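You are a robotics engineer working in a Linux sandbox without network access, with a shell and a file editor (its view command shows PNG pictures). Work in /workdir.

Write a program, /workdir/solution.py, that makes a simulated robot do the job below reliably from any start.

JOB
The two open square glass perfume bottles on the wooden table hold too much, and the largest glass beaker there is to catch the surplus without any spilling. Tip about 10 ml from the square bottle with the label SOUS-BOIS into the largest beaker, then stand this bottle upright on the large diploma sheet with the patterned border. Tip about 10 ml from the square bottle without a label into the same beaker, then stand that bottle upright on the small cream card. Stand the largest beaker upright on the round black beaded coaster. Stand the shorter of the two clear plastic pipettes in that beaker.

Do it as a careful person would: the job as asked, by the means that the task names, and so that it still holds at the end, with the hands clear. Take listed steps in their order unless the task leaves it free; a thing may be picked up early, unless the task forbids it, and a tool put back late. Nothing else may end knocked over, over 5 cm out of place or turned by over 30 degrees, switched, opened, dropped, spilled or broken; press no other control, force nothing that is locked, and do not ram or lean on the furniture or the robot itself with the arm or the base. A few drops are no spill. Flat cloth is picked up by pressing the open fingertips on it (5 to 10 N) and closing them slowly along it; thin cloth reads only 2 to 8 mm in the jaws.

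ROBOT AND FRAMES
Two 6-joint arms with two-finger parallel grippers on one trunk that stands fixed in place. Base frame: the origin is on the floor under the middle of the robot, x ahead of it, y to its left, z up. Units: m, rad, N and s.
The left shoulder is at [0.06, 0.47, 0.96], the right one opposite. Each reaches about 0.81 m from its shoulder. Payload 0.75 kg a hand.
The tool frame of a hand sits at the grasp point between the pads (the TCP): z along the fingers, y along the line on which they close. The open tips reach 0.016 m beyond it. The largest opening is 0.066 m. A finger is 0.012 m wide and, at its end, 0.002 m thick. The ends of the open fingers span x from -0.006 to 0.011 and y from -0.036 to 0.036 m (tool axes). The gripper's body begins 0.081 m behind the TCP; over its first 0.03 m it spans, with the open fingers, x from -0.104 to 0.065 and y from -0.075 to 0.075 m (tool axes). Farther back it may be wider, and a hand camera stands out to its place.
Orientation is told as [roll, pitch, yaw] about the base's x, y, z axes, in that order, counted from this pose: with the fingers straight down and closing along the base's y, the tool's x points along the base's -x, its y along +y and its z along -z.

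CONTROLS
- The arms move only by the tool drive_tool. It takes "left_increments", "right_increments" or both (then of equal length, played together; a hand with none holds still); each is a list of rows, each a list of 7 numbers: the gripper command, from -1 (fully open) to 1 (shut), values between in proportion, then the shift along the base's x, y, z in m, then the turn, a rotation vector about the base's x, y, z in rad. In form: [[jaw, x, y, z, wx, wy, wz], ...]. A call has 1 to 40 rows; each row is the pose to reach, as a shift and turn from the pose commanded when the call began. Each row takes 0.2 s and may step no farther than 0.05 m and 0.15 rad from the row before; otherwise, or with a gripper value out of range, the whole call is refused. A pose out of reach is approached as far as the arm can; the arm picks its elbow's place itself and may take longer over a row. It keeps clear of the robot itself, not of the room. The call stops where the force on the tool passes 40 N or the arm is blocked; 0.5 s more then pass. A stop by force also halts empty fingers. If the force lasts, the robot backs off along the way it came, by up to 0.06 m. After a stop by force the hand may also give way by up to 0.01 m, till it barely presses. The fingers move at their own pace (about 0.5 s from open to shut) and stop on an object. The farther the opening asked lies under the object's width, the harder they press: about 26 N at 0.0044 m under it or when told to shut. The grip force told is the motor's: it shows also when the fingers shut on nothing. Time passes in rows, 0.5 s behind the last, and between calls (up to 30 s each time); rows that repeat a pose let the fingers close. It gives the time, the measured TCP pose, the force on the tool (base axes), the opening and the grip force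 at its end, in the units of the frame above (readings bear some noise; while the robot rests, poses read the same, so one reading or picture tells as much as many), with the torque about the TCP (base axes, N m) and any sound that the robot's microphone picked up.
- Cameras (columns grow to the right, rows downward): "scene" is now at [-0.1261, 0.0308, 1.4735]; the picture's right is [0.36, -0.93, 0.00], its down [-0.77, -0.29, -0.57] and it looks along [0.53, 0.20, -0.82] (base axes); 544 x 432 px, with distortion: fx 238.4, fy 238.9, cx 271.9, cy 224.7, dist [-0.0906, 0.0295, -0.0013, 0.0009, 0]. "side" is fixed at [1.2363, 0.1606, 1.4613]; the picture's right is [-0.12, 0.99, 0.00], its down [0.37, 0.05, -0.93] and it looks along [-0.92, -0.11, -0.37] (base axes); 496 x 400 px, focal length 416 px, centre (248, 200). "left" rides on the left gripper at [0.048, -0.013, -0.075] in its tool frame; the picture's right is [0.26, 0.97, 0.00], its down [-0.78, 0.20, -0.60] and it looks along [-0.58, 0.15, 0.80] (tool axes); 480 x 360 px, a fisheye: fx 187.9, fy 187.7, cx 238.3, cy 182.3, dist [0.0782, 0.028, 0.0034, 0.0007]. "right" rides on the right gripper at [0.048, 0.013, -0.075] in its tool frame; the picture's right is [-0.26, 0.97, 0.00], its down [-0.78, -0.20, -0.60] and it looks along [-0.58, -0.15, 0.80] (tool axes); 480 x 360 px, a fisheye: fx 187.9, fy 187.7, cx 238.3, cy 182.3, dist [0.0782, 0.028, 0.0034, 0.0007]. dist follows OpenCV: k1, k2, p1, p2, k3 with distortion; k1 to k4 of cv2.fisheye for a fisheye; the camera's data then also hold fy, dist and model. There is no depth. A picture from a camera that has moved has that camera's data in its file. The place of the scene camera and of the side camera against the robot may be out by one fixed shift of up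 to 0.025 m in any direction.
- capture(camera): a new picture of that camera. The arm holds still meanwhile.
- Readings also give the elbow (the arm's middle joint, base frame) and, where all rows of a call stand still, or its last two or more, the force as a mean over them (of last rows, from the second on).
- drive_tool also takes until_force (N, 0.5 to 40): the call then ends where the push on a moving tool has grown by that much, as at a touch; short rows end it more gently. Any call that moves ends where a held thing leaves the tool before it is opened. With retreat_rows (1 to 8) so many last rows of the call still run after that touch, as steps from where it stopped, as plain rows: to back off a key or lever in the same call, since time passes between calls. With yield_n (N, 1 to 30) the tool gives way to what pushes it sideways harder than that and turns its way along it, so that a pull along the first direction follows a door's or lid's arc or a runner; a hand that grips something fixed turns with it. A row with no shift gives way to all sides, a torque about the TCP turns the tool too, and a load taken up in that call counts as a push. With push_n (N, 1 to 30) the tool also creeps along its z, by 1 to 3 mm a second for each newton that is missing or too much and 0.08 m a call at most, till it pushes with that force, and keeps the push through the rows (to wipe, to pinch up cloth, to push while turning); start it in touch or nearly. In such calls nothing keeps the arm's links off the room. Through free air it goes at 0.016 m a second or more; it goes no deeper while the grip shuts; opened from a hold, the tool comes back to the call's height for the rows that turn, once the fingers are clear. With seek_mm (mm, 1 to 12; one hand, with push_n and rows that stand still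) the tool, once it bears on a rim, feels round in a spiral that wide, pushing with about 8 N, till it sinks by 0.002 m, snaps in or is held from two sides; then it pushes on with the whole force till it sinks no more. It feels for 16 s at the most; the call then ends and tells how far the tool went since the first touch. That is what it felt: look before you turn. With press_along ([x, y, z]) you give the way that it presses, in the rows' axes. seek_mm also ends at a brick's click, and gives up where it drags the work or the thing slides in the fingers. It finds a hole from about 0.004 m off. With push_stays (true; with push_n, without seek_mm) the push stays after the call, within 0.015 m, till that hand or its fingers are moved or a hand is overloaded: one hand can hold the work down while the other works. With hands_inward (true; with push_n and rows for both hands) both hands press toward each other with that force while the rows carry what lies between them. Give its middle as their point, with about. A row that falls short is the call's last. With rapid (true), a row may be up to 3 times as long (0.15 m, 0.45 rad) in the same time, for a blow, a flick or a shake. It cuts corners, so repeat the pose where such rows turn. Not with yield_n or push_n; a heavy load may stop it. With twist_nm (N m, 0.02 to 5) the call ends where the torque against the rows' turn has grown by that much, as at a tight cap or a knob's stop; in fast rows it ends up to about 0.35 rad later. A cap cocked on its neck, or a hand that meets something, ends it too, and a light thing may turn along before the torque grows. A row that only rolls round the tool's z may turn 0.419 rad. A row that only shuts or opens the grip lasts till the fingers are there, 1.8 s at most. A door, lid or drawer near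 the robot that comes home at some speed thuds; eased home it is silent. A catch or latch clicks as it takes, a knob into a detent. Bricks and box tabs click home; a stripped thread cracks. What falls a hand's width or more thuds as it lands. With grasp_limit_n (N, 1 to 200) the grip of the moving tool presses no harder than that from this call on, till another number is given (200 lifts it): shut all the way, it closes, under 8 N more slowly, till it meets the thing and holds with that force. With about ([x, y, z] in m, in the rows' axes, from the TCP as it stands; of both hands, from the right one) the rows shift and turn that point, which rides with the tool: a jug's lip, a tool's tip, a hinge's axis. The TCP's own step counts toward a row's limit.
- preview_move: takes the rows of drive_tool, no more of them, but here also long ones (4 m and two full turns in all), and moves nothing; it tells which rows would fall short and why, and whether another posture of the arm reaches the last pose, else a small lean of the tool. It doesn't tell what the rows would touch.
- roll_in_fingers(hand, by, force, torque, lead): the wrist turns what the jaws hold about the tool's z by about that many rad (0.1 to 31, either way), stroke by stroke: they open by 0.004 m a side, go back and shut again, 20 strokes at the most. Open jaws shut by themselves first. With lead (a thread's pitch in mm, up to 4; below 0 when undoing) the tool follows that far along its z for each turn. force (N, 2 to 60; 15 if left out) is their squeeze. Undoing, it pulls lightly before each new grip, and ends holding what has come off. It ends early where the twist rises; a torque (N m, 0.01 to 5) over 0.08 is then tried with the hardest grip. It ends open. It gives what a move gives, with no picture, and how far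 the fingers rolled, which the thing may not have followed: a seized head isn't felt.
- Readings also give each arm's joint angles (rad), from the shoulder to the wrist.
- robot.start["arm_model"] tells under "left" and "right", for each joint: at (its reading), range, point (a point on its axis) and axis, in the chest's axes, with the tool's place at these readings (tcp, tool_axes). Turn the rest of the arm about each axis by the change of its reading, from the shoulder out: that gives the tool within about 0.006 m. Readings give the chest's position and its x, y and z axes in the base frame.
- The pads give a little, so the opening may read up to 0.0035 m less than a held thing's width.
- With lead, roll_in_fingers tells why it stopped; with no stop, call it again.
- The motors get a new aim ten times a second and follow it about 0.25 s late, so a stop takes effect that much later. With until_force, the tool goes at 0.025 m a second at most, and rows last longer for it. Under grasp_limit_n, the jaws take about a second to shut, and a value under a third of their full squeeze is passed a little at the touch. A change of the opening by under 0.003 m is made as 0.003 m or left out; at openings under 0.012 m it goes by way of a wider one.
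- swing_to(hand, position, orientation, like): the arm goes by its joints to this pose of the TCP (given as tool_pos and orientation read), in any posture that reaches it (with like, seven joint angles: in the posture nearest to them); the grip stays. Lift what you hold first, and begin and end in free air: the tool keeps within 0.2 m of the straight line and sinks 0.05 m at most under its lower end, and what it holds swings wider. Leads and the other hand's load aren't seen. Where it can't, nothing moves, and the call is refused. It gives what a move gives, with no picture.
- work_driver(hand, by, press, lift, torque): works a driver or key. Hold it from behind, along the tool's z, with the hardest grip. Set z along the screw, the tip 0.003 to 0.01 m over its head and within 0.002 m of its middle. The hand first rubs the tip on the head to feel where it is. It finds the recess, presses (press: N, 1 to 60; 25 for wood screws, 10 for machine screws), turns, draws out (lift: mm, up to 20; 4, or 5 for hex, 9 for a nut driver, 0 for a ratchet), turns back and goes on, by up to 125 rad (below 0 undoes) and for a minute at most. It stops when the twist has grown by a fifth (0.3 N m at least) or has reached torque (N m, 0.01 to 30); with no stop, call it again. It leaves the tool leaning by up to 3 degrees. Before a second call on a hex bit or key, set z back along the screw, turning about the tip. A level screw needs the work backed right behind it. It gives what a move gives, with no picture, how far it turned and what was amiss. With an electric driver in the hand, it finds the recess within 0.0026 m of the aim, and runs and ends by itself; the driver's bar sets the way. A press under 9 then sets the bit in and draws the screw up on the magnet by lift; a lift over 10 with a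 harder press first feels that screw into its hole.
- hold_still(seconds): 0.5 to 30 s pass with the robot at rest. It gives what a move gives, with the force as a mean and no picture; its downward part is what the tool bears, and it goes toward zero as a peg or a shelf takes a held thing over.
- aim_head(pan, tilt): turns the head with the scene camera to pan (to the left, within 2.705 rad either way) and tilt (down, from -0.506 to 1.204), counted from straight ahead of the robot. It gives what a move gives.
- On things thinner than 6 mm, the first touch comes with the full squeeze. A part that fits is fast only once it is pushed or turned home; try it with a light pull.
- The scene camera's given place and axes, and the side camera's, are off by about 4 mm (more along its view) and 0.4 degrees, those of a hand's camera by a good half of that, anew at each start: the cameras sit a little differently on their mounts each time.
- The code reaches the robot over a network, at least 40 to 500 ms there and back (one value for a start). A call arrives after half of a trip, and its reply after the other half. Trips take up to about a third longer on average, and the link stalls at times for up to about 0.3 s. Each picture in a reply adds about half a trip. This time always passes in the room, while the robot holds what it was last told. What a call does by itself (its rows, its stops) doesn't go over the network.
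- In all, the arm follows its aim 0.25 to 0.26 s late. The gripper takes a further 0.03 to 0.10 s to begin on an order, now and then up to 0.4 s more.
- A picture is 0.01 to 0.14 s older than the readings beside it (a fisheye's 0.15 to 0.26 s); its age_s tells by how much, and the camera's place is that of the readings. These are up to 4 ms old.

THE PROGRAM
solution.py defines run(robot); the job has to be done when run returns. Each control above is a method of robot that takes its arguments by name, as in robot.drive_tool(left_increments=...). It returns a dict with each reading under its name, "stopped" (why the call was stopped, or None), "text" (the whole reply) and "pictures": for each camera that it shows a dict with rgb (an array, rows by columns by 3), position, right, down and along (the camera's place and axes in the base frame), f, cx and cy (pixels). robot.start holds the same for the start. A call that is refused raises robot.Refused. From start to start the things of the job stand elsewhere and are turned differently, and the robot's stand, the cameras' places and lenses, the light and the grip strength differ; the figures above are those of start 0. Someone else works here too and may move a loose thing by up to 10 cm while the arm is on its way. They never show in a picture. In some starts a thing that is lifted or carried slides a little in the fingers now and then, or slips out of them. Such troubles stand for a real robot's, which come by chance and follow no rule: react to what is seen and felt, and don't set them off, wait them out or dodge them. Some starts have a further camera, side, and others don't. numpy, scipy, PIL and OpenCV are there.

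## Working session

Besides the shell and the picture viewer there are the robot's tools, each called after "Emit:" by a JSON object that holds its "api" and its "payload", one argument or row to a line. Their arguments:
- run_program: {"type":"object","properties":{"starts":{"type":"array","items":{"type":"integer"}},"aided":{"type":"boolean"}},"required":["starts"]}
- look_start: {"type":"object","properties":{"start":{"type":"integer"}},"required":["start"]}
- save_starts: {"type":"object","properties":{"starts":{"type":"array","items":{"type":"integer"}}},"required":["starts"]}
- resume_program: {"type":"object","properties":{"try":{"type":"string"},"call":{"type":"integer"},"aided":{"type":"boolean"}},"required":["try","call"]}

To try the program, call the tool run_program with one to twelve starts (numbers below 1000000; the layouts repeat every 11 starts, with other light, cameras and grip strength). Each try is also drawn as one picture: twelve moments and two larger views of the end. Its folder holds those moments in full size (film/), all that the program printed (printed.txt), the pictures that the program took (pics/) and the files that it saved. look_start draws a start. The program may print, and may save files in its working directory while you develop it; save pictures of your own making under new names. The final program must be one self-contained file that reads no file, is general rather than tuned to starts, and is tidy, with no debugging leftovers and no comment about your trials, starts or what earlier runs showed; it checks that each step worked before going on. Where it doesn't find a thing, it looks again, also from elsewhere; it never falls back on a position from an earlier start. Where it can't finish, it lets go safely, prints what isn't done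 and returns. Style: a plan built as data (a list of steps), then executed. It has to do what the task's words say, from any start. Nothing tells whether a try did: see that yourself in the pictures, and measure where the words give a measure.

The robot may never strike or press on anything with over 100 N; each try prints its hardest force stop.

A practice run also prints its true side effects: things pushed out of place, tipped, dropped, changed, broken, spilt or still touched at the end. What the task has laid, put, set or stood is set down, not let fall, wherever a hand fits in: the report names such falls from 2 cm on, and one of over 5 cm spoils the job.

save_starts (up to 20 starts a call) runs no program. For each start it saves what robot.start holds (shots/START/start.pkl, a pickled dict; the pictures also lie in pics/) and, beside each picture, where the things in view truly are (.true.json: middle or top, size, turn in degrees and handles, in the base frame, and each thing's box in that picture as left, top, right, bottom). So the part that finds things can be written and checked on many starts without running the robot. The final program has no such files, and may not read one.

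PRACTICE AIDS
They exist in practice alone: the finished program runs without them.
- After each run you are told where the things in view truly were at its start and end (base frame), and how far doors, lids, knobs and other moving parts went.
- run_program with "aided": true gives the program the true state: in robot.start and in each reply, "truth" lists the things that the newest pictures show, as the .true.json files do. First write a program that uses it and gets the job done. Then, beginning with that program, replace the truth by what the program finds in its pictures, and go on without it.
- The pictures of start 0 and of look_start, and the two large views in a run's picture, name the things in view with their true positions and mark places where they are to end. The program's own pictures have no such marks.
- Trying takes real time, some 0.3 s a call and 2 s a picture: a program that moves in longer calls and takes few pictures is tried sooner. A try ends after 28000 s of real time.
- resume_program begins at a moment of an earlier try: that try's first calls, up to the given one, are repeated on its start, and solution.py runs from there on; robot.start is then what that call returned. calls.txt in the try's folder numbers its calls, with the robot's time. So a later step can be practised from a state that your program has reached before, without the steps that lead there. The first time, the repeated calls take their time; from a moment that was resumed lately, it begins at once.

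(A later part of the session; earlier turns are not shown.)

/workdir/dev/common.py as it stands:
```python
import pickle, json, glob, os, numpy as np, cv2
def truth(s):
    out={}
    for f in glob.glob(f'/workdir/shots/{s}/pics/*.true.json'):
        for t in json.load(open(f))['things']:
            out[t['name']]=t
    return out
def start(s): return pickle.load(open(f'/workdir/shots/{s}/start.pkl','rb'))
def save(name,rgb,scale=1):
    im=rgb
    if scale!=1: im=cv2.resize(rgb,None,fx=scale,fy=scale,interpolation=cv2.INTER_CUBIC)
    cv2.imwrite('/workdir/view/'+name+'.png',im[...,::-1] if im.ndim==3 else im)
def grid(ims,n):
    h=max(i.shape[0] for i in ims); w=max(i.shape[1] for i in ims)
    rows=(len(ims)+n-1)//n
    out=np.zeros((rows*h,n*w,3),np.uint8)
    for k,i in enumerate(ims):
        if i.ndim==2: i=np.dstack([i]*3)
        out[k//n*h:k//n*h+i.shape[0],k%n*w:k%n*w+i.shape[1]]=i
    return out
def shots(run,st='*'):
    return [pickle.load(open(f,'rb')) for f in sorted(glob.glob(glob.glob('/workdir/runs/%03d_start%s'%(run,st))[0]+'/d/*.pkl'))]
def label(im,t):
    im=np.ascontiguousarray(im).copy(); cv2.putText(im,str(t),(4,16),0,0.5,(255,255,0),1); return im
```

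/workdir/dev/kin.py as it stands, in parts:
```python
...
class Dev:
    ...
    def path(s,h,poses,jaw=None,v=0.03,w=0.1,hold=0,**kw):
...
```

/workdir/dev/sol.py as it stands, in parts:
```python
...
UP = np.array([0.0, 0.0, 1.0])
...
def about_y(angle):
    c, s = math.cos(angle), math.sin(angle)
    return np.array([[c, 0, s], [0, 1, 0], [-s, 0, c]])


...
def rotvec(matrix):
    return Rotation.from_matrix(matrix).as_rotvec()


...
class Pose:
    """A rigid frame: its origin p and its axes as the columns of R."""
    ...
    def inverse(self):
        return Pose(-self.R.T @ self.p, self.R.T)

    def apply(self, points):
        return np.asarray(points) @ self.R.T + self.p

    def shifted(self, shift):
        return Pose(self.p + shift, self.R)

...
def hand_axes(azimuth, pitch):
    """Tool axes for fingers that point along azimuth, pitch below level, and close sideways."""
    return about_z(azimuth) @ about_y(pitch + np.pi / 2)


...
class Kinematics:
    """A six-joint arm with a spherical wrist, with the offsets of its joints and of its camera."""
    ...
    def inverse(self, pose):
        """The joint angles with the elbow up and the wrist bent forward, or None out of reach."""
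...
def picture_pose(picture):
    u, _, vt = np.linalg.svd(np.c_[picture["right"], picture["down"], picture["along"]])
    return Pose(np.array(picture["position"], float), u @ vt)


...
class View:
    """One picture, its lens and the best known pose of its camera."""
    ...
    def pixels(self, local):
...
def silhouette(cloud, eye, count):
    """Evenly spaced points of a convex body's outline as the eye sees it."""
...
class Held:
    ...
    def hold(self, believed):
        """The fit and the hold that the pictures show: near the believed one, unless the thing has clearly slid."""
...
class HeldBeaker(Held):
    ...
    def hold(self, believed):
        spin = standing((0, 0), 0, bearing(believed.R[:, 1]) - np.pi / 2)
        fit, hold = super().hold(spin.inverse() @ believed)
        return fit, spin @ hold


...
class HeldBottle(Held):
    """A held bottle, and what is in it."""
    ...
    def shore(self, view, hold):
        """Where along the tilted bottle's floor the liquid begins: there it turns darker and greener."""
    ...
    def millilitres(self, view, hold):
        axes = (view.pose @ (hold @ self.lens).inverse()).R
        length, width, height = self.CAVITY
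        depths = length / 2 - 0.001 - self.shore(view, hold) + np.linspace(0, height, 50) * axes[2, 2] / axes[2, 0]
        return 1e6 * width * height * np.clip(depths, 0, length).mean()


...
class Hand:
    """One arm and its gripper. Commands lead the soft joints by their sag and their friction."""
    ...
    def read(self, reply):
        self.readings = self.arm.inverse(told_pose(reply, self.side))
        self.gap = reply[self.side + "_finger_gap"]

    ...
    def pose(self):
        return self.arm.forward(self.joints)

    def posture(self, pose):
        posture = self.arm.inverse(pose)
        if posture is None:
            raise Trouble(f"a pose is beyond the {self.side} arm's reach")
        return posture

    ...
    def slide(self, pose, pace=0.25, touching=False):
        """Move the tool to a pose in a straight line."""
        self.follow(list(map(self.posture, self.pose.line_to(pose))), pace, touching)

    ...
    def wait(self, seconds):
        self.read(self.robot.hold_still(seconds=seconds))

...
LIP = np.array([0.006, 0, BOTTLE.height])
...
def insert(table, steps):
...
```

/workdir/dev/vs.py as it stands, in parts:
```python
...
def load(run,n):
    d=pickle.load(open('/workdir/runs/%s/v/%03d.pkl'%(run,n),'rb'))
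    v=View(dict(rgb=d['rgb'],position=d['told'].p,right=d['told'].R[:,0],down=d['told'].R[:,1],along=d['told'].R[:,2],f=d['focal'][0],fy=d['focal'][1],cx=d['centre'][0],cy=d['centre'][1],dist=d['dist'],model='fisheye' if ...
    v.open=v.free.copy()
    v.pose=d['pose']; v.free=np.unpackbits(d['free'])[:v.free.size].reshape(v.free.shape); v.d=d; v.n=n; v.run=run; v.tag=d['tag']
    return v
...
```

View /workdir/view/p.png

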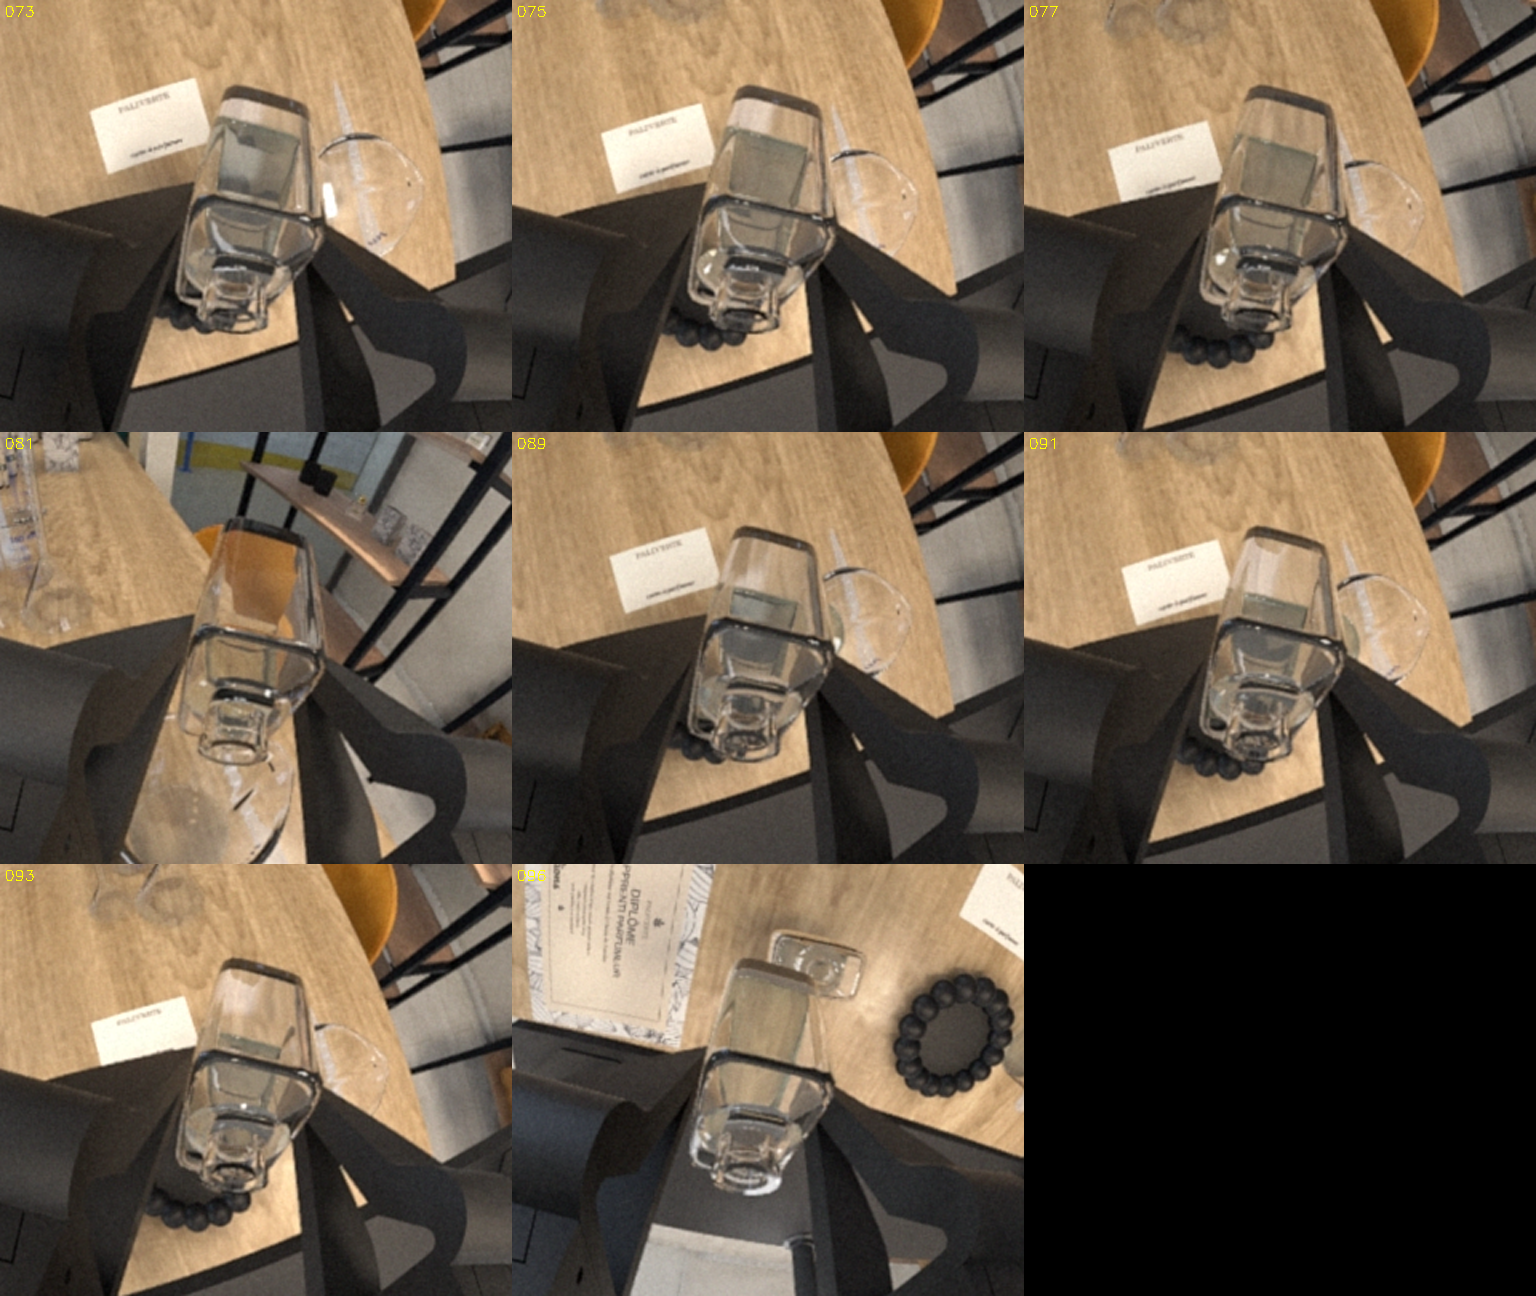

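```bash
cd /workdir/dev; cat > t_u1.py <<'E'
import sol,json,sys,cv2,numpy as np
from sol import *
from common import start
np.set_printoptions(precision=1,suppress=True,linewidth=200)
def pic(run,name):
    P='/workdir/runs/%s/pics/%s'%(run,name); d=json.load(open(P+'.json')); d['rgb']=cv2.imread(P+'.png')[...,::-1].copy(); return View(d)
arm=Kinematics(start(0),'left'); lens=arm.mount
h=Pose(np.array([0,0,0.03]),hand_axes(0,np.radians(65))); h0=None
for g in (['073','075','077'],['081'],['089','091','093']):
    vs=[pic('023_start2010',n+'_left') for n in g]; b=HeldBottle(vs,lens); f,h=b.hold(h); f,h=b.hold(h); h0=h0 or h
    m=h0@h.inverse(); print(g,round(f,2),h.p*1000,np.degrees(rotvec(m.R)),np.array([b.millilitres(v,h) for v in vs]))
E
python t_u1.py
```

```text
['073', '075', '077'] 0.57 [-2.9 -1.1 47.5] [0. 0. 0.] [31.  30.7 30. ]
['081'] 0.64 [-2.7 -1.2 47.4] [ 0.4  0.1 -0.2] [22.7]
['089', '091', '093'] 0.56 [-4.1 -1.1 49.7] [-0.1 -4.7 -0.1] [16.5 16.1 14.9]
```

```bash
cd /workdir/dev; cat >> t_u1.py <<'E'
from common import *
ims=[]
for n,hh in (('073',h0),('089',h),('091',h),('093',h),('089',h0),('081',h0)):
    v=pic('023_start2010',n+'_left'); b=HeldBottle([v],lens); eye=hh@lens; s=3.2; im=cv2.resize(v.rgb,None,fx=s,fy=s,interpolation=cv2.INTER_CUBIC)
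    L=[silhouette(so,eye,c) for so,c in b.SOLIDS]+b.CREASES; sh=b.shore(v,hh)
    for l,c in [(l,(255,0,0)) for l in L]+[(np.array([[sh,y,b.FLOOR] for y in np.linspace(-.014,.014,9)]),(0,0,255))]:
        for p in v.pixels(eye.inverse().apply(l)): cv2.circle(im,(int(p[0]*s+1.1),int(p[1]*s+1.1)),1,c,-1)
    t=np.degrees(np.arccos((v.pose@eye.inverse()).R[2,2]))
    ims.append(label(im[200:780,560:1040],'%s tilt %.1f shore %.1f ml %.1f'%(n,t,sh*1000,b.millilitres(v,hh))))
save('p',grid(ims,3))
E
python t_u1.py
```

```text
['073', '075', '077'] 0.57 [-2.9 -1.1 47.5] [0. 0. 0.] [31.  30.7 30. ]
['081'] 0.64 [-2.7 -1.2 47.4] [ 0.4  0.1 -0.2] [22.7]
['089', '091', '093'] 0.56 [-4.1 -1.1 49.7] [-0.1 -4.7 -0.1] [16.5 16.1 14.9]
```

View /workdir/view/p.png

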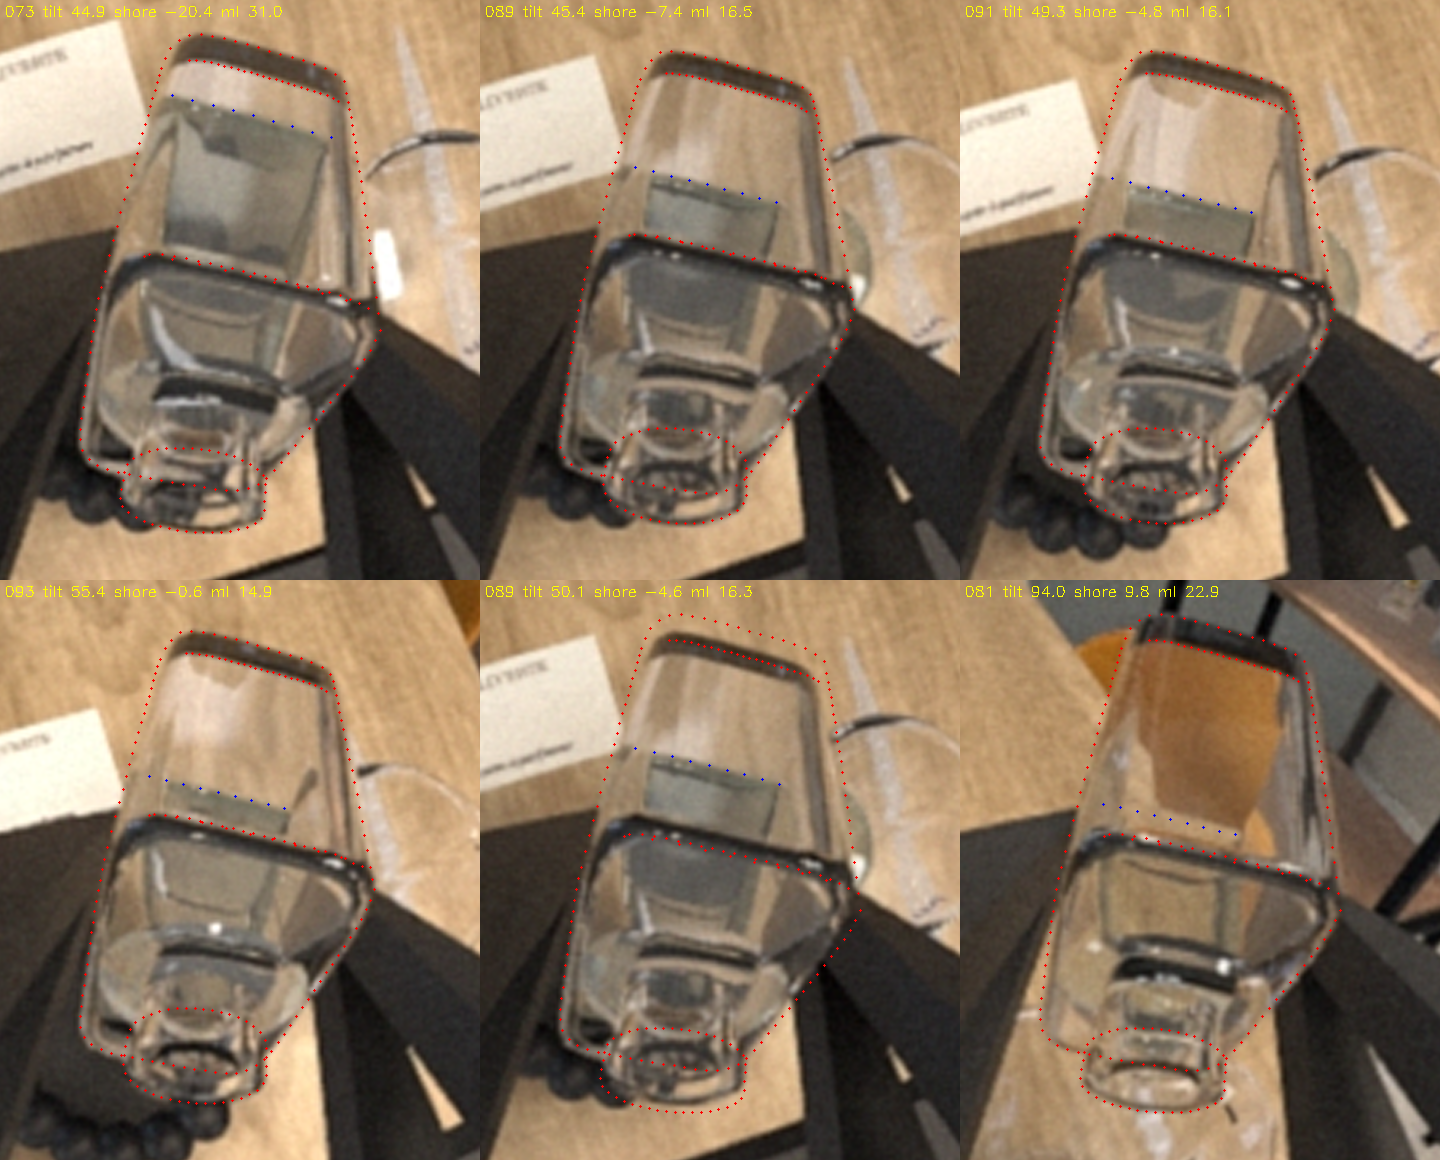

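```bash
cd /workdir; cat > solution.py <<'E'
import numpy as np
def run(robot):
    r=robot.start
    print(r['clock'],r['left_tool_pos'],r['left_orientation'],r['left_finger_gap'],r['left_ft_force'])
    for i in range(9):
        r=robot.capture(camera='left')
        print(i,r['clock'],r['left_tool_pos'],r['left_orientation'],r['left_finger_gap'],r['left_ft_force'])
E
```

```text
(no output)
```

Emit:
{"api": "resume_program", "payload": {
  "try": "023_start2010",
  "call": 63,
  "aided": true
}}

```text
start 2010: the program crashed; ended at 237 s after 1 calls; force stops 0; side effects: flacon show tipped; flacon show is still touched; picture: runs/024_start2010/film.png
truly, at the start (base frame, m): Sous-Bois perfume bottle middle [0.283, 0.249, 0.975], turned 30.0 degrees; large glass beaker middle [0.377, 0.0, 0.988], turned -90.0 degrees; diploma card middle [0.357, 0.412, 0.94], turned -178.0 degrees; unlabelled perfume bottle middle [0.364, 0.257, 0.975], turned 98.0 degrees; scent test card middle [0.47, 0.11, 0.94], turned -90.0 degrees; beaded black coaster middle [0.35, 0.1, 0.951], turned -90.0 degrees; short plastic pipette middle [0.392, -0.049, 0.945], turned -90.0 degrees; perfume bottle cap middle [0.3, 0.55, 0.952], turned -90.0 degrees; long plastic pipette middle [0.475, 0.496, 0.947], turned -177.0 degrees; small glass funnel middle [0.556, 0.367, 0.985], turned -90.0 degrees; long glass funnel middle [0.625, 0.363, 1.045], turned -90.0 degrees
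truly, at the end (base frame, m): Sous-Bois perfume bottle middle [0.405, -0.017, 1.095], turned -30.0 degrees; large glass beaker middle [0.377, 0.0, 0.988], turned -90.0 degrees; diploma card middle [0.357, 0.412, 0.94], turned -178.0 degrees; unlabelled perfume bottle middle [0.364, 0.257, 0.975], turned 98.0 degrees; scent test card middle [0.47, 0.11, 0.94], turned -90.0 degrees; beaded black coaster middle [0.35, 0.1, 0.951], turned -90.0 degrees; short plastic pipette middle [0.392, -0.049, 0.945], turned -90.0 degrees; long glass funnel middle [0.615, 0.049, 1.043], turned -90.0 degrees; small glass funnel middle [0.625, 0.111, 0.985], turned -90.0 degrees; glass beaker middle [0.685, 0.077, 0.977], turned -80.0 degrees; plastic measuring cylinder middle [0.735, 0.11, 1.04], turned 90.0 degrees; small measuring cylinder middle [0.785, 0.067, 1.004], turned 30.0 degrees; small glass funnel middle [0.556, 0.367, 0.985], turned -90.0 degrees
235.6 [0.401, -0.0082, 1.0959] [0.55, 1.43, -3.086] 0.0336 [2.9, -3.0, 1.8]
Traceback (most recent call last):
  File "solution.py", line 7, in run
    print(i,r['clock'],r['left_tool_pos'],r['left_orientation'],r['left_finger_gap'],r['left_ft_force'])
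            ~^^^^^^^^^
KeyError: 'clock'
```

```bash
cd /workdir; cat > solution.py <<'E'
import numpy as np
def run(robot):
    for i in range(7):
        c=robot.capture(camera='left')
        print(i,[(t['centre'],t['tilt']) for t in c['truth'] if 'Sous' in t['name']],c['pictures']['left']['along'])
        r=robot.hold_still(seconds=0.5)
        print('  ',r['clock'],r['left_tool_pos'],r['left_orientation'],r['left_finger_gap'])
E
```

```text
(no output)
```

Emit:
{"api": "resume_program", "payload": {
  "try": "023_start2010",
  "call": 63,
  "aided": true
}}

```text
start 2010: the program ran to its end; ended at 251 s after 14 calls; force stops 0; side effects: flacon show tipped; flacon show is still touched; picture: runs/025_start2010/film.png
truly, at the start (base frame, m): Sous-Bois perfume bottle middle [0.283, 0.249, 0.975], turned 30.0 degrees; large glass beaker middle [0.377, 0.0, 0.988], turned -90.0 degrees; diploma card middle [0.357, 0.412, 0.94], turned -178.0 degrees; unlabelled perfume bottle middle [0.364, 0.257, 0.975], turned 98.0 degrees; scent test card middle [0.47, 0.11, 0.94], turned -90.0 degrees; beaded black coaster middle [0.35, 0.1, 0.951], turned -90.0 degrees; short plastic pipette middle [0.392, -0.049, 0.945], turned -90.0 degrees; perfume bottle cap middle [0.3, 0.55, 0.952], turned -90.0 degrees; long plastic pipette middle [0.475, 0.496, 0.947], turned -177.0 degrees; small glass funnel middle [0.556, 0.367, 0.985], turned -90.0 degrees; long glass funnel middle [0.625, 0.363, 1.045], turned -90.0 degrees
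truly, at the end (base frame, m): Sous-Bois perfume bottle middle [0.404, -0.017, 1.093], turned -29.0 degrees; large glass beaker middle [0.377, 0.0, 0.988], turned -90.0 degrees; diploma card middle [0.357, 0.412, 0.94], turned -178.0 degrees; unlabelled perfume bottle middle [0.364, 0.257, 0.975], turned 98.0 degrees; scent test card middle [0.47, 0.11, 0.94], turned -90.0 degrees; beaded black coaster middle [0.35, 0.1, 0.951], turned -90.0 degrees; short plastic pipette middle [0.392, -0.049, 0.945], turned -90.0 degrees; long glass funnel middle [0.615, 0.049, 1.043], turned -90.0 degrees; small glass funnel middle [0.625, 0.111, 0.985], turned -90.0 degrees; glass beaker middle [0.685, 0.077, 0.977], turned -80.0 degrees; plastic measuring cylinder middle [0.735, 0.11, 1.04], turned 90.0 degrees; small measuring cylinder middle [0.785, 0.067, 1.004], turned 30.0 degrees; small glass funnel middle [0.556, 0.367, 0.985], turned -90.0 degrees
0 [([0.405, -0.017, 1.095], 103)] [ 0.547  -0.5211 -0.6552]
   237.8 [0.4008, -0.0082, 1.0954] [0.543, 1.429, -3.095] 0.0336
1 [([0.405, -0.017, 1.095], 103)] [ 0.5469 -0.5204 -0.6558]
   240.0 [0.4008, -0.0082, 1.0949] [0.536, 1.43, -3.099] 0.0336
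2 [([0.404, -0.017, 1.094], 103)] [ 0.5469 -0.52   -0.6561]
   242.2 [0.4006, -0.0082, 1.0946] [0.531, 1.43, -3.105] 0.0336
3 [([0.404, -0.017, 1.094], 103)] [ 0.5468 -0.5196 -0.6565]
   244.4 [0.4002, -0.0084, 1.0945] [0.527, 1.429, -3.108] 0.0336
4 [([0.404, -0.017, 1.094], 103)] [ 0.5468 -0.5193 -0.6568]
   246.6 [0.4001, -0.0084, 1.0943] [0.524, 1.429, -3.112] 0.0336
5 [([0.404, -0.017, 1.094], 103)] [ 0.5467 -0.5187 -0.6573]
   248.8 [0.4001, -0.0084, 1.0941] [0.52, 1.429, -3.115] 0.0336
6 [([0.404, -0.017, 1.094], 103)] [ 0.5467 -0.5184 -0.6576]
   251.1 [0.4, -0.0084, 1.094] [0.518, 1.429, -3.119] 0.0336
```

```bash
cd /workdir/dev; cp sol_022.py ../solution.py; python - <<'E'
from common import *
fs=sorted(glob.glob(sorted(glob.glob('/workdir/runs/*_start2010'))[-1]+'/pics/*left.png')); print(len(fs),[f[-12:] for f in fs[-8:]])
ims=[label(cv2.resize(cv2.imread(f)[...,::-1].copy()[60:360,130:350],None,fx=1.7,fy=1.7,interpolation=cv2.INTER_CUBIC),f[-12:]) for f in fs[-8:]]
save('p',grid(ims,4))
E
```

```text
7 ['086_left.png', '088_left.png', '090_left.png', '092_left.png', '095_left.png', '097_left.png', '099_left.png']
```

View /workdir/view/p.png

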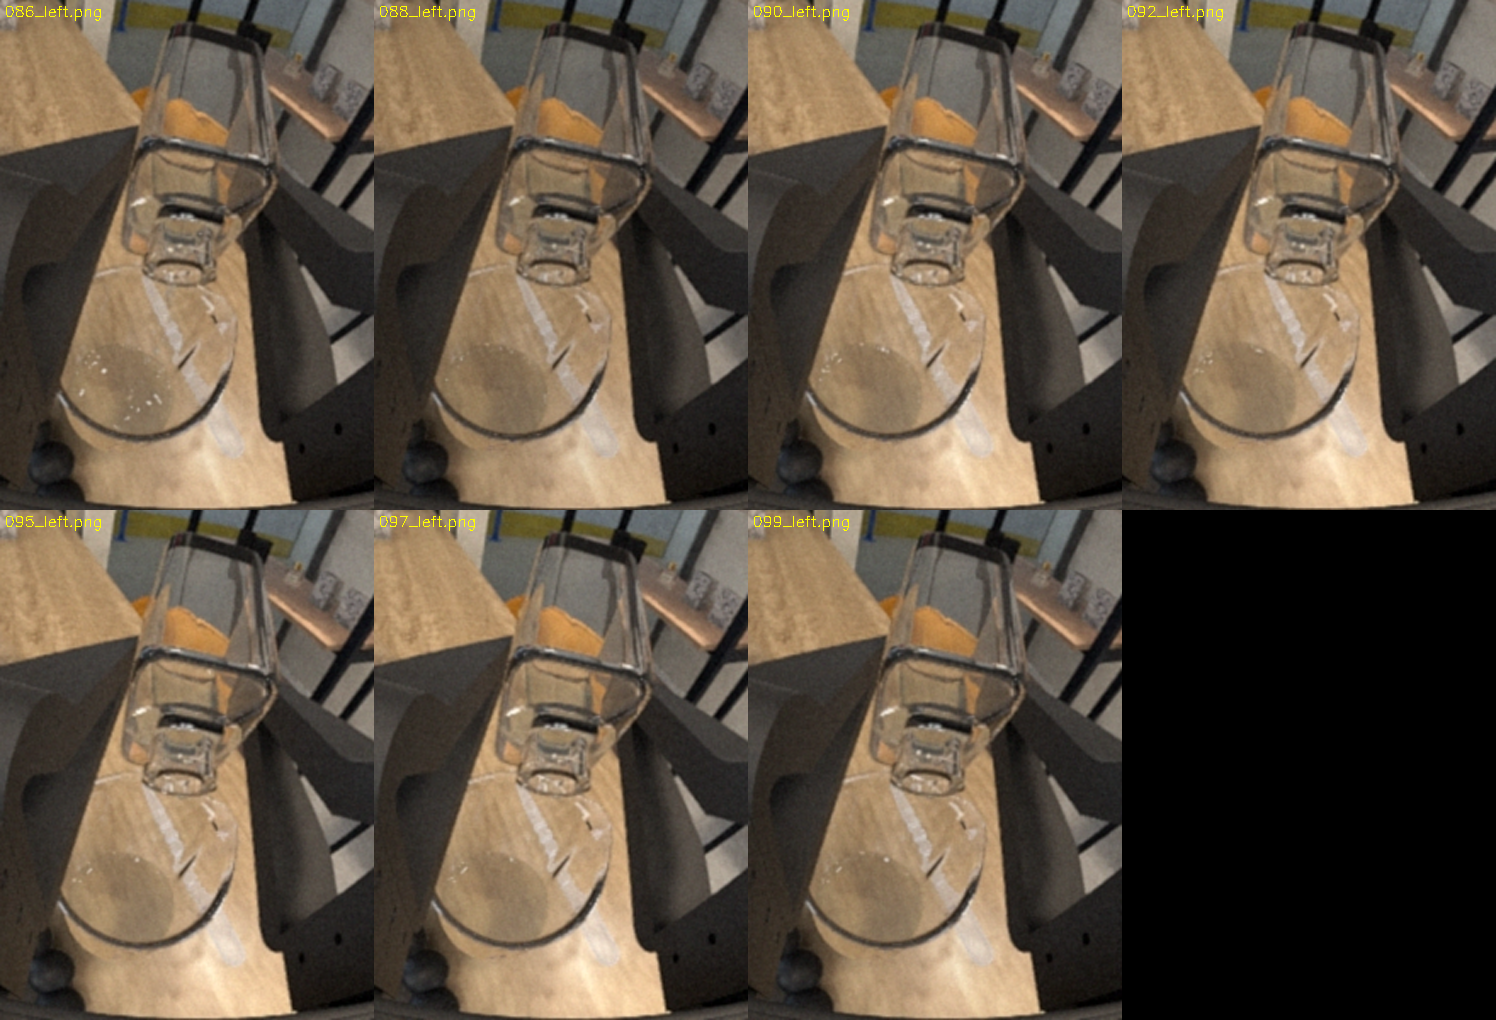

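```bash
cd /workdir; cat > solution.py <<'E'
import sys; sys.path.insert(0,'/workdir/dev')
import json,pickle,cv2
from sol import *
np.set_printoptions(precision=1,suppress=True,linewidth=200)
def run(robot):
    h=Hand.__new__(Hand); h.robot=robot; h.side='left'; h.arm=Kinematics(pickle.load(open('/workdir/shots/0/start.pkl','rb')),'left'); h.read(robot.start)
    h.aim=h.readings; h.sag=np.zeros(6); h.way=np.zeros(6); h.opening=0; h.load=None
    h.wait(3)
    hold=Pose(np.array([-.0029,-.0011,.0475]),hand_axes(0,np.radians(65)))
    b=h.pose@hold.inverse(); h.slide((b@Pose(LIP,about_y(-0.5))@Pose(-LIP,np.eye(3))@hold).shifted(0.04*UP),0.3); vs=[]
    for n in ('073','075','077'):
        t=picture_pose(json.load(open('/workdir/runs/023_start2010/pics/%s_left.json'%n)))@h.arm.mount.inverse()
        h.slide(t.shifted(0.02*UP),0.4); c=robot.capture(camera='left'); vs.append(View(c['pictures']['left']))
        print([(t['centre'],t['tilt']) for t in c['truth'] if 'Sous' in t['name']])
    B=HeldBottle(vs,h.arm.mount); f,hold=B.hold(hold); f,hold=B.hold(hold)
    print(f,hold.p*1000,[B.millilitres(v,hold) for v in vs],[np.degrees(np.arccos((v.pose@(hold@h.arm.mount).inverse()).R[2,2])) for v in vs])
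E
```

```text
(no output)
```

Emit:
{"api": "resume_program", "payload": {
  "try": "023_start2010",
  "call": 63,
  "aided": true
}}

```text
start 2010: the program ran to its end; ended at 255 s after 8 calls; force stops 0; side effects: flacon show tipped; flacon show is still touched; picture: runs/026_start2010/film.png
truly, at the start (base frame, m): Sous-Bois perfume bottle middle [0.283, 0.249, 0.975], turned 30.0 degrees; large glass beaker middle [0.377, 0.0, 0.988], turned -90.0 degrees; diploma card middle [0.357, 0.412, 0.94], turned -178.0 degrees; unlabelled perfume bottle middle [0.364, 0.257, 0.975], turned 98.0 degrees; scent test card middle [0.47, 0.11, 0.94], turned -90.0 degrees; beaded black coaster middle [0.35, 0.1, 0.951], turned -90.0 degrees; short plastic pipette middle [0.392, -0.049, 0.945], turned -90.0 degrees; perfume bottle cap middle [0.3, 0.55, 0.952], turned -90.0 degrees; long plastic pipette middle [0.475, 0.496, 0.947], turned -177.0 degrees; small glass funnel middle [0.556, 0.367, 0.985], turned -90.0 degrees; long glass funnel middle [0.625, 0.363, 1.045], turned -90.0 degrees
truly, at the end (base frame, m): Sous-Bois perfume bottle middle [0.39, 0.073, 1.118], turned 152.0 degrees; large glass beaker middle [0.377, 0.0, 0.988], turned -90.0 degrees; diploma card middle [0.357, 0.412, 0.94], turned -178.0 degrees; unlabelled perfume bottle middle [0.364, 0.257, 0.975], turned 98.0 degrees; scent test card middle [0.47, 0.11, 0.94], turned -90.0 degrees; beaded black coaster middle [0.35, 0.1, 0.951], turned -90.0 degrees; short plastic pipette middle [0.392, -0.049, 0.945], turned -90.0 degrees; long glass funnel middle [0.615, 0.049, 1.043], turned -90.0 degrees; small glass funnel middle [0.625, 0.111, 0.985], turned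 -90.0 degrees; glass beaker middle [0.685, 0.077, 0.977], turned -80.0 degrees; plastic measuring cylinder middle [0.735, 0.11, 1.04], turned 90.0 degrees; small glass funnel middle [0.556, 0.367, 0.985], turned -90.0 degrees; long glass funnel middle [0.625, 0.363, 1.045], turned -90.0 degrees; small measuring cylinder middle [0.785, 0.067, 1.004], turned 30.0 degrees
[([0.389, 0.072, 1.11], 46)]
[([0.392, 0.074, 1.116], 52)]
[([0.39, 0.073, 1.118], 56)]
0.5688119880657042 [-2.7 -1.1 47.4] [np.float64(15.818867341938917), np.float64(15.888252508356251), np.float64(16.015018575514105)] [np.float64(44.86280948351732), np.float64(50.50012481707516), np.float64(55.388804767608036)]
```

```bash
cd /workdir/dev; cp ../solution.py probe1.py; cp sol_022.py ../solution.py
```

```text
(no output)
```

```bash
cd /workdir; sed -i "s/    h.wait(3)/    print('q',np.degrees(h.readings),robot.start['left_joint angles']); h.wait(3)/" dev/probe1.py; cp dev/probe1.py solution.py; cd dev; python - <<'E'
import json,pickle
from sol import *
np.set_printoptions(precision=1,suppress=True,linewidth=200)
arm=Kinematics(pickle.load(open('/workdir/shots/0/start.pkl','rb')),'left'); hold=Pose(np.array([-.0029,-.0011,.0475]),hand_axes(0,np.radians(65)))
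print(np.degrees(arm.low),np.degrees(arm.high))
for f in ('023_start2010/pics/077','023_start2010/pics/081','025_start2010/pics/086','025_start2010/pics/099'):
    t=picture_pose(json.load(open('/workdir/runs/%s_left.json'%f)))@arm.mount.inverse(); b=t@hold.inverse()
    print(np.degrees(arm.inverse(t)),'tilt %.1f roll %.1f'%(np.degrees(np.arccos(b.R[2,2])),np.degrees(np.arcsin(b.R[2,1]))),b.apply(LIP)*1000)
E
```

```text
[-175. -104.    2. -175. -105. -175.] [175.  70. 178. 175. 126. 175.]
[-56.1   8.9  77.3  17.1  63.  144.7] tilt 59.9 roll 2.7 [ 363.    88.5 1107.6]
[-66.   16.2  92.4  87.7  35.3  76.9] tilt 98.5 roll 3.7 [ 380.5   -2.7 1066.7]
[-66.5  16.   96.1 107.1  39.7  58.8] tilt 108.2 roll 4.3 [ 382.3   -1.1 1079.8]
[-66.6  16.   96.4 107.2  39.8  58.7] tilt 108.1 roll 4.0 [ 381.5   -0.8 1077.9]
```

Emit:
{"api": "resume_program", "payload": {
  "try": "023_start2010",
  "call": 62,
  "aided": true
}}

```text
start 2010: the program ran to its end; ended at 251 s after 8 calls; force stops 0; side effects: flacon show tipped; flacon show is still touched; picture: runs/027_start2010/film.png
truly, at the start (base frame, m): Sous-Bois perfume bottle middle [0.283, 0.249, 0.975], turned 30.0 degrees; large glass beaker middle [0.377, 0.0, 0.988], turned -90.0 degrees; diploma card middle [0.357, 0.412, 0.94], turned -178.0 degrees; unlabelled perfume bottle middle [0.364, 0.257, 0.975], turned 98.0 degrees; scent test card middle [0.47, 0.11, 0.94], turned -90.0 degrees; beaded black coaster middle [0.35, 0.1, 0.951], turned -90.0 degrees; short plastic pipette middle [0.392, -0.049, 0.945], turned -90.0 degrees; perfume bottle cap middle [0.3, 0.55, 0.952], turned -90.0 degrees; long plastic pipette middle [0.475, 0.496, 0.947], turned -177.0 degrees; small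 glass funnel middle [0.556, 0.367, 0.985], turned -90.0 degrees; long glass funnel middle [0.625, 0.363, 1.045], turned -90.0 degrees
truly, at the end (base frame, m): Sous-Bois perfume bottle middle [0.392, 0.073, 1.113], turned 152.0 degrees; large glass beaker middle [0.377, 0.0, 0.988], turned -90.0 degrees; diploma card middle [0.357, 0.412, 0.94], turned -178.0 degrees; unlabelled perfume bottle middle [0.364, 0.257, 0.975], turned 98.0 degrees; scent test card middle [0.47, 0.11, 0.94], turned -90.0 degrees; beaded black coaster middle [0.35, 0.1, 0.951], turned -90.0 degrees; short plastic pipette middle [0.392, -0.049, 0.945], turned -90.0 degrees; long glass funnel middle [0.615, 0.049, 1.043], turned -90.0 degrees; small glass funnel middle [0.625, 0.111, 0.985], turned -90.0 degrees; glass beaker middle [0.685, 0.077, 0.977], turned -80.0 degrees; plastic measuring cylinder middle [0.735, 0.11, 1.04], turned 90.0 degrees; small glass funnel middle [0.556, 0.367, 0.985], turned -90.0 degrees; long glass funnel middle [0.625, 0.363, 1.045], turned -90.0 degrees; small measuring cylinder middle [0.785, 0.067, 1.004], turned 30.0 degrees
q [-65.9  16.3  92.2  87.   35.2  77.7] [1.15, 0.284, 0.0, 1.609, -1.522, 0.616, -1.353]
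[([0.392, 0.072, 1.105], 41)]
[([0.391, 0.074, 1.115], 48)]
[([0.392, 0.073, 1.113], 53)]
0.5601569743169348 [-4.2 -1.  51.1] [np.float64(27.097620767455656), np.float64(26.3609815858126), np.float64(25.956062217819966)] [np.float64(39.457490041822105), np.float64(45.875976882437286), np.float64(50.64435846913499)]
```

```bash
cd /workdir/dev; cp sol_022.py ../solution.py
```

```text
(no output)
```

```bash
cd /workdir; python - <<'E'
s=open('dev/probe1.py').read()
s=s.replace("h.wait(3)\n","""h.wait(2)
    t=picture_pose(json.load(open('/workdir/runs/025_start2010/pics/086_left.json')))@h.arm.mount.inverse()
    h.way=np.sign(h.posture(t)-h.readings); h.sag=h.FRICTION*h.way
    def true(): print(np.degrees(h.readings),[(t['centre'],t['tilt']) for t in robot.capture(camera='left')['truth'] if 'Sous' in t['name']])
    true(); h.slide(t,0.3); true(); h.wait(3)
""")
open('dev/probe2.py','w').write(s); open('solution.py','w').write(s)
E
grep -n "drive_tool\|rows" runs/023_start2010/calls.txt | sed -n 40,44p; ls runs/023_start2010 runs/027_start2010; cat runs/025_start2010/pics/086_left.true.json 2>/dev/null | head -c 400
```

```text
67:67 248.2 s drive_tool
69:69 250.9 s drive_tool
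71:71 253.7 s drive_tool
73:73 263.4 s drive_tool
76:76 269.7 s drive_tool
runs/023_start2010:
calls.txt
film
film.png
pics
printed.txt
solution.py

runs/027_start2010:
calls.txt
film
film.png
pics
printed.txt
solution.py
```

Emit:
{"api": "resume_program", "payload": {
  "try": "023_start2010",
  "call": 62,
  "aided": true
}}

```text
start 2010: the program ran to its end; ended at 259 s after 12 calls; force stops 0; side effects: flacon show tipped; flacon show is still touched; picture: runs/028_start2010/film.png
truly, at the start (base frame, m): Sous-Bois perfume bottle middle [0.283, 0.249, 0.975], turned 30.0 degrees; large glass beaker middle [0.377, 0.0, 0.988], turned -90.0 degrees; diploma card middle [0.357, 0.412, 0.94], turned -178.0 degrees; unlabelled perfume bottle middle [0.364, 0.257, 0.975], turned 98.0 degrees; scent test card middle [0.47, 0.11, 0.94], turned -90.0 degrees; beaded black coaster middle [0.35, 0.1, 0.951], turned -90.0 degrees; short plastic pipette middle [0.392, -0.049, 0.945], turned -90.0 degrees; perfume bottle cap middle [0.3, 0.55, 0.952], turned -90.0 degrees; long plastic pipette middle [0.475, 0.496, 0.947], turned -177.0 degrees; small glass funnel middle [0.556, 0.367, 0.985], turned -90.0 degrees; long glass funnel middle [0.625, 0.363, 1.045], turned -90.0 degrees
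truly, at the end (base frame, m): Sous-Bois perfume bottle middle [0.389, 0.073, 1.118], turned 152.0 degrees; large glass beaker middle [0.377, 0.0, 0.988], turned -90.0 degrees; diploma card middle [0.357, 0.412, 0.94], turned -178.0 degrees; unlabelled perfume bottle middle [0.364, 0.257, 0.975], turned 98.0 degrees; scent test card middle [0.47, 0.11, 0.94], turned -90.0 degrees; beaded black coaster middle [0.35, 0.1, 0.951], turned -90.0 degrees; short plastic pipette middle [0.392, -0.049, 0.945], turned -90.0 degrees; long glass funnel middle [0.615, 0.049, 1.043], turned -90.0 degrees; small glass funnel middle [0.625, 0.111, 0.985], turned -90.0 degrees; glass beaker middle [0.685, 0.077, 0.977], turned -80.0 degrees; plastic measuring cylinder middle [0.735, 0.11, 1.04], turned 90.0 degrees; small glass funnel middle [0.556, 0.367, 0.985], turned -90.0 degrees; long glass funnel middle [0.625, 0.363, 1.045], turned -90.0 degrees; small measuring cylinder middle [0.785, 0.067, 1.004], turned 30.0 degrees
q [-65.9  16.3  92.2  87.1  35.2  77.6] [1.15, 0.284, 0.0, 1.609, -1.522, 0.616, -1.353]
[-65.9  16.1  92.4  87.1  35.2  77.5] [([0.404, -0.02, 1.078], 94)]
[-66.5  16.   96.2 108.3  39.5  58. ] [([0.404, -0.018, 1.097], 104)]
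[([0.39, 0.074, 1.117], 46)]
[([0.392, 0.073, 1.112], 51)]
[([0.389, 0.073, 1.118], 57)]
0.5666721355215288 [-2.9 -1.3 47.8] [np.float64(14.967053490944064), np.float64(15.420758673378824), np.float64(6.239065772951025)] [np.float64(45.38513201158217), np.float64(50.39222624554805), np.float64(55.73587403696904)]
```

```bash
cd /workdir/dev; cp sol_022.py ../solution.py
```

```text
(no output)
```

```bash
cd /workdir; python - <<'E'
s=open('dev/probe1.py').read()
s=s.replace("h.wait(3)\n","""h.wait(3)
    hold=Pose(np.array([-.0029,-.0011,.0475]),hand_axes(0,np.radians(65)))
    t=h.pose@hold.inverse()@Pose(LIP,about_y(0.07))@Pose(-LIP,np.eye(3))@hold
    h.way=np.sign(h.posture(t)-h.readings); h.sag=h.FRICTION*h.way
    def true(): print(np.degrees(h.readings),[(t['centre'],t['tilt']) for t in robot.capture(camera='left')['truth'] if 'Sous' in t['name']])
    true(); h.slide(t,0.05); true(); h.wait(3)
""")
open('dev/probe3.py','w').write(s); open('solution.py','w').write(s)
E
```

```text
(no output)
```

Emit:
{"api": "resume_program", "payload": {
  "try": "023_start2010",
  "call": 63,
  "aided": true
}}

```text
start 2010: the program ran to its end; ended at 266 s after 12 calls; force stops 0; side effects: flacon show tipped; flacon show is still touched; picture: runs/029_start2010/film.png
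truly, at the start (base frame, m): Sous-Bois perfume bottle middle [0.283, 0.249, 0.975], turned 30.0 degrees; large glass beaker middle [0.377, 0.0, 0.988], turned -90.0 degrees; diploma card middle [0.357, 0.412, 0.94], turned -178.0 degrees; unlabelled perfume bottle middle [0.364, 0.257, 0.975], turned 98.0 degrees; scent test card middle [0.47, 0.11, 0.94], turned -90.0 degrees; beaded black coaster middle [0.35, 0.1, 0.951], turned -90.0 degrees; short plastic pipette middle [0.392, -0.049, 0.945], turned -90.0 degrees; perfume bottle cap middle [0.3, 0.55, 0.952], turned -90.0 degrees; long plastic pipette middle [0.475, 0.496, 0.947], turned -177.0 degrees; small glass funnel middle [0.556, 0.367, 0.985], turned -90.0 degrees; long glass funnel middle [0.625, 0.363, 1.045], turned -90.0 degrees
truly, at the end (base frame, m): Sous-Bois perfume bottle middle [0.391, 0.073, 1.118], turned 151.0 degrees; large glass beaker middle [0.377, 0.0, 0.988], turned -90.0 degrees; diploma card middle [0.357, 0.412, 0.94], turned -178.0 degrees; unlabelled perfume bottle middle [0.364, 0.257, 0.975], turned 98.0 degrees; scent test card middle [0.47, 0.11, 0.94], turned -90.0 degrees; beaded black coaster middle [0.35, 0.1, 0.951], turned -90.0 degrees; short plastic pipette middle [0.392, -0.049, 0.945], turned -90.0 degrees; long glass funnel middle [0.615, 0.049, 1.043], turned -90.0 degrees; small glass funnel middle [0.625, 0.111, 0.985], turned -90.0 degrees; glass beaker middle [0.685, 0.077, 0.977], turned -80.0 degrees; plastic measuring cylinder middle [0.735, 0.11, 1.04], turned 90.0 degrees; small glass funnel middle [0.556, 0.367, 0.985], turned -90.0 degrees; long glass funnel middle [0.625, 0.363, 1.045], turned -90.0 degrees; small measuring cylinder middle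 [0.785, 0.067, 1.004], turned 30.0 degrees
q [-66.5  16.   96.  106.6  39.5  59.3] [1.161, 0.279, 0.0, 1.676, -1.862, 0.691, -1.035]
[-66.5  16.   96.1 106.7  39.4  59.2] [([0.404, -0.017, 1.095], 103)]
[-66.8  16.   97.6 113.5  42.5  52.5] [([0.403, -0.016, 1.102], 107)]
[([0.388, 0.073, 1.114], 46)]
[([0.392, 0.072, 1.112], 51)]
[([0.391, 0.073, 1.118], 57)]
0.5817910843332167 [-2.7 -1.2 47.4] [np.float64(10.221795213935483), np.float64(10.725698833340022), np.float64(7.555382598981056)] [np.float64(45.40013839707926), np.float64(49.980935442278195), np.float64(55.54312854595489)]
```

```bash
cd /workdir/dev; cp sol_022.py ../solution.py; python - <<'E'
from common import *
fs=sorted(glob.glob(sorted(glob.glob('/workdir/runs/*_start2010'))[-1]+'/pics/*left.png'))[-3:-1]+sorted(glob.glob('/workdir/runs/027_start2010/pics/*left.png'))[-2:-1]
ims=[label(cv2.resize(cv2.imread(f)[...,::-1].copy()[60:240,170:330],None,fx=2.4,fy=2.4,interpolation=cv2.INTER_CUBIC),f[14:17]+f[-13:]) for f in fs]
import pickle
for n in range(2,12):
    d=pickle.load(open('/workdir/runs/021_start107/v/%03d.pkl'%n,'rb'))
    if d['tag']=='gauge' and n in (2,7,8,9): ims.append(label(cv2.resize(d['rgb'][60:240,170:330],None,fx=2.4,fy=2.4,interpolation=cv2.INTER_CUBIC),'107 %d'%n))
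save('p',grid(ims,4))
E
```

```text
(no output)
```

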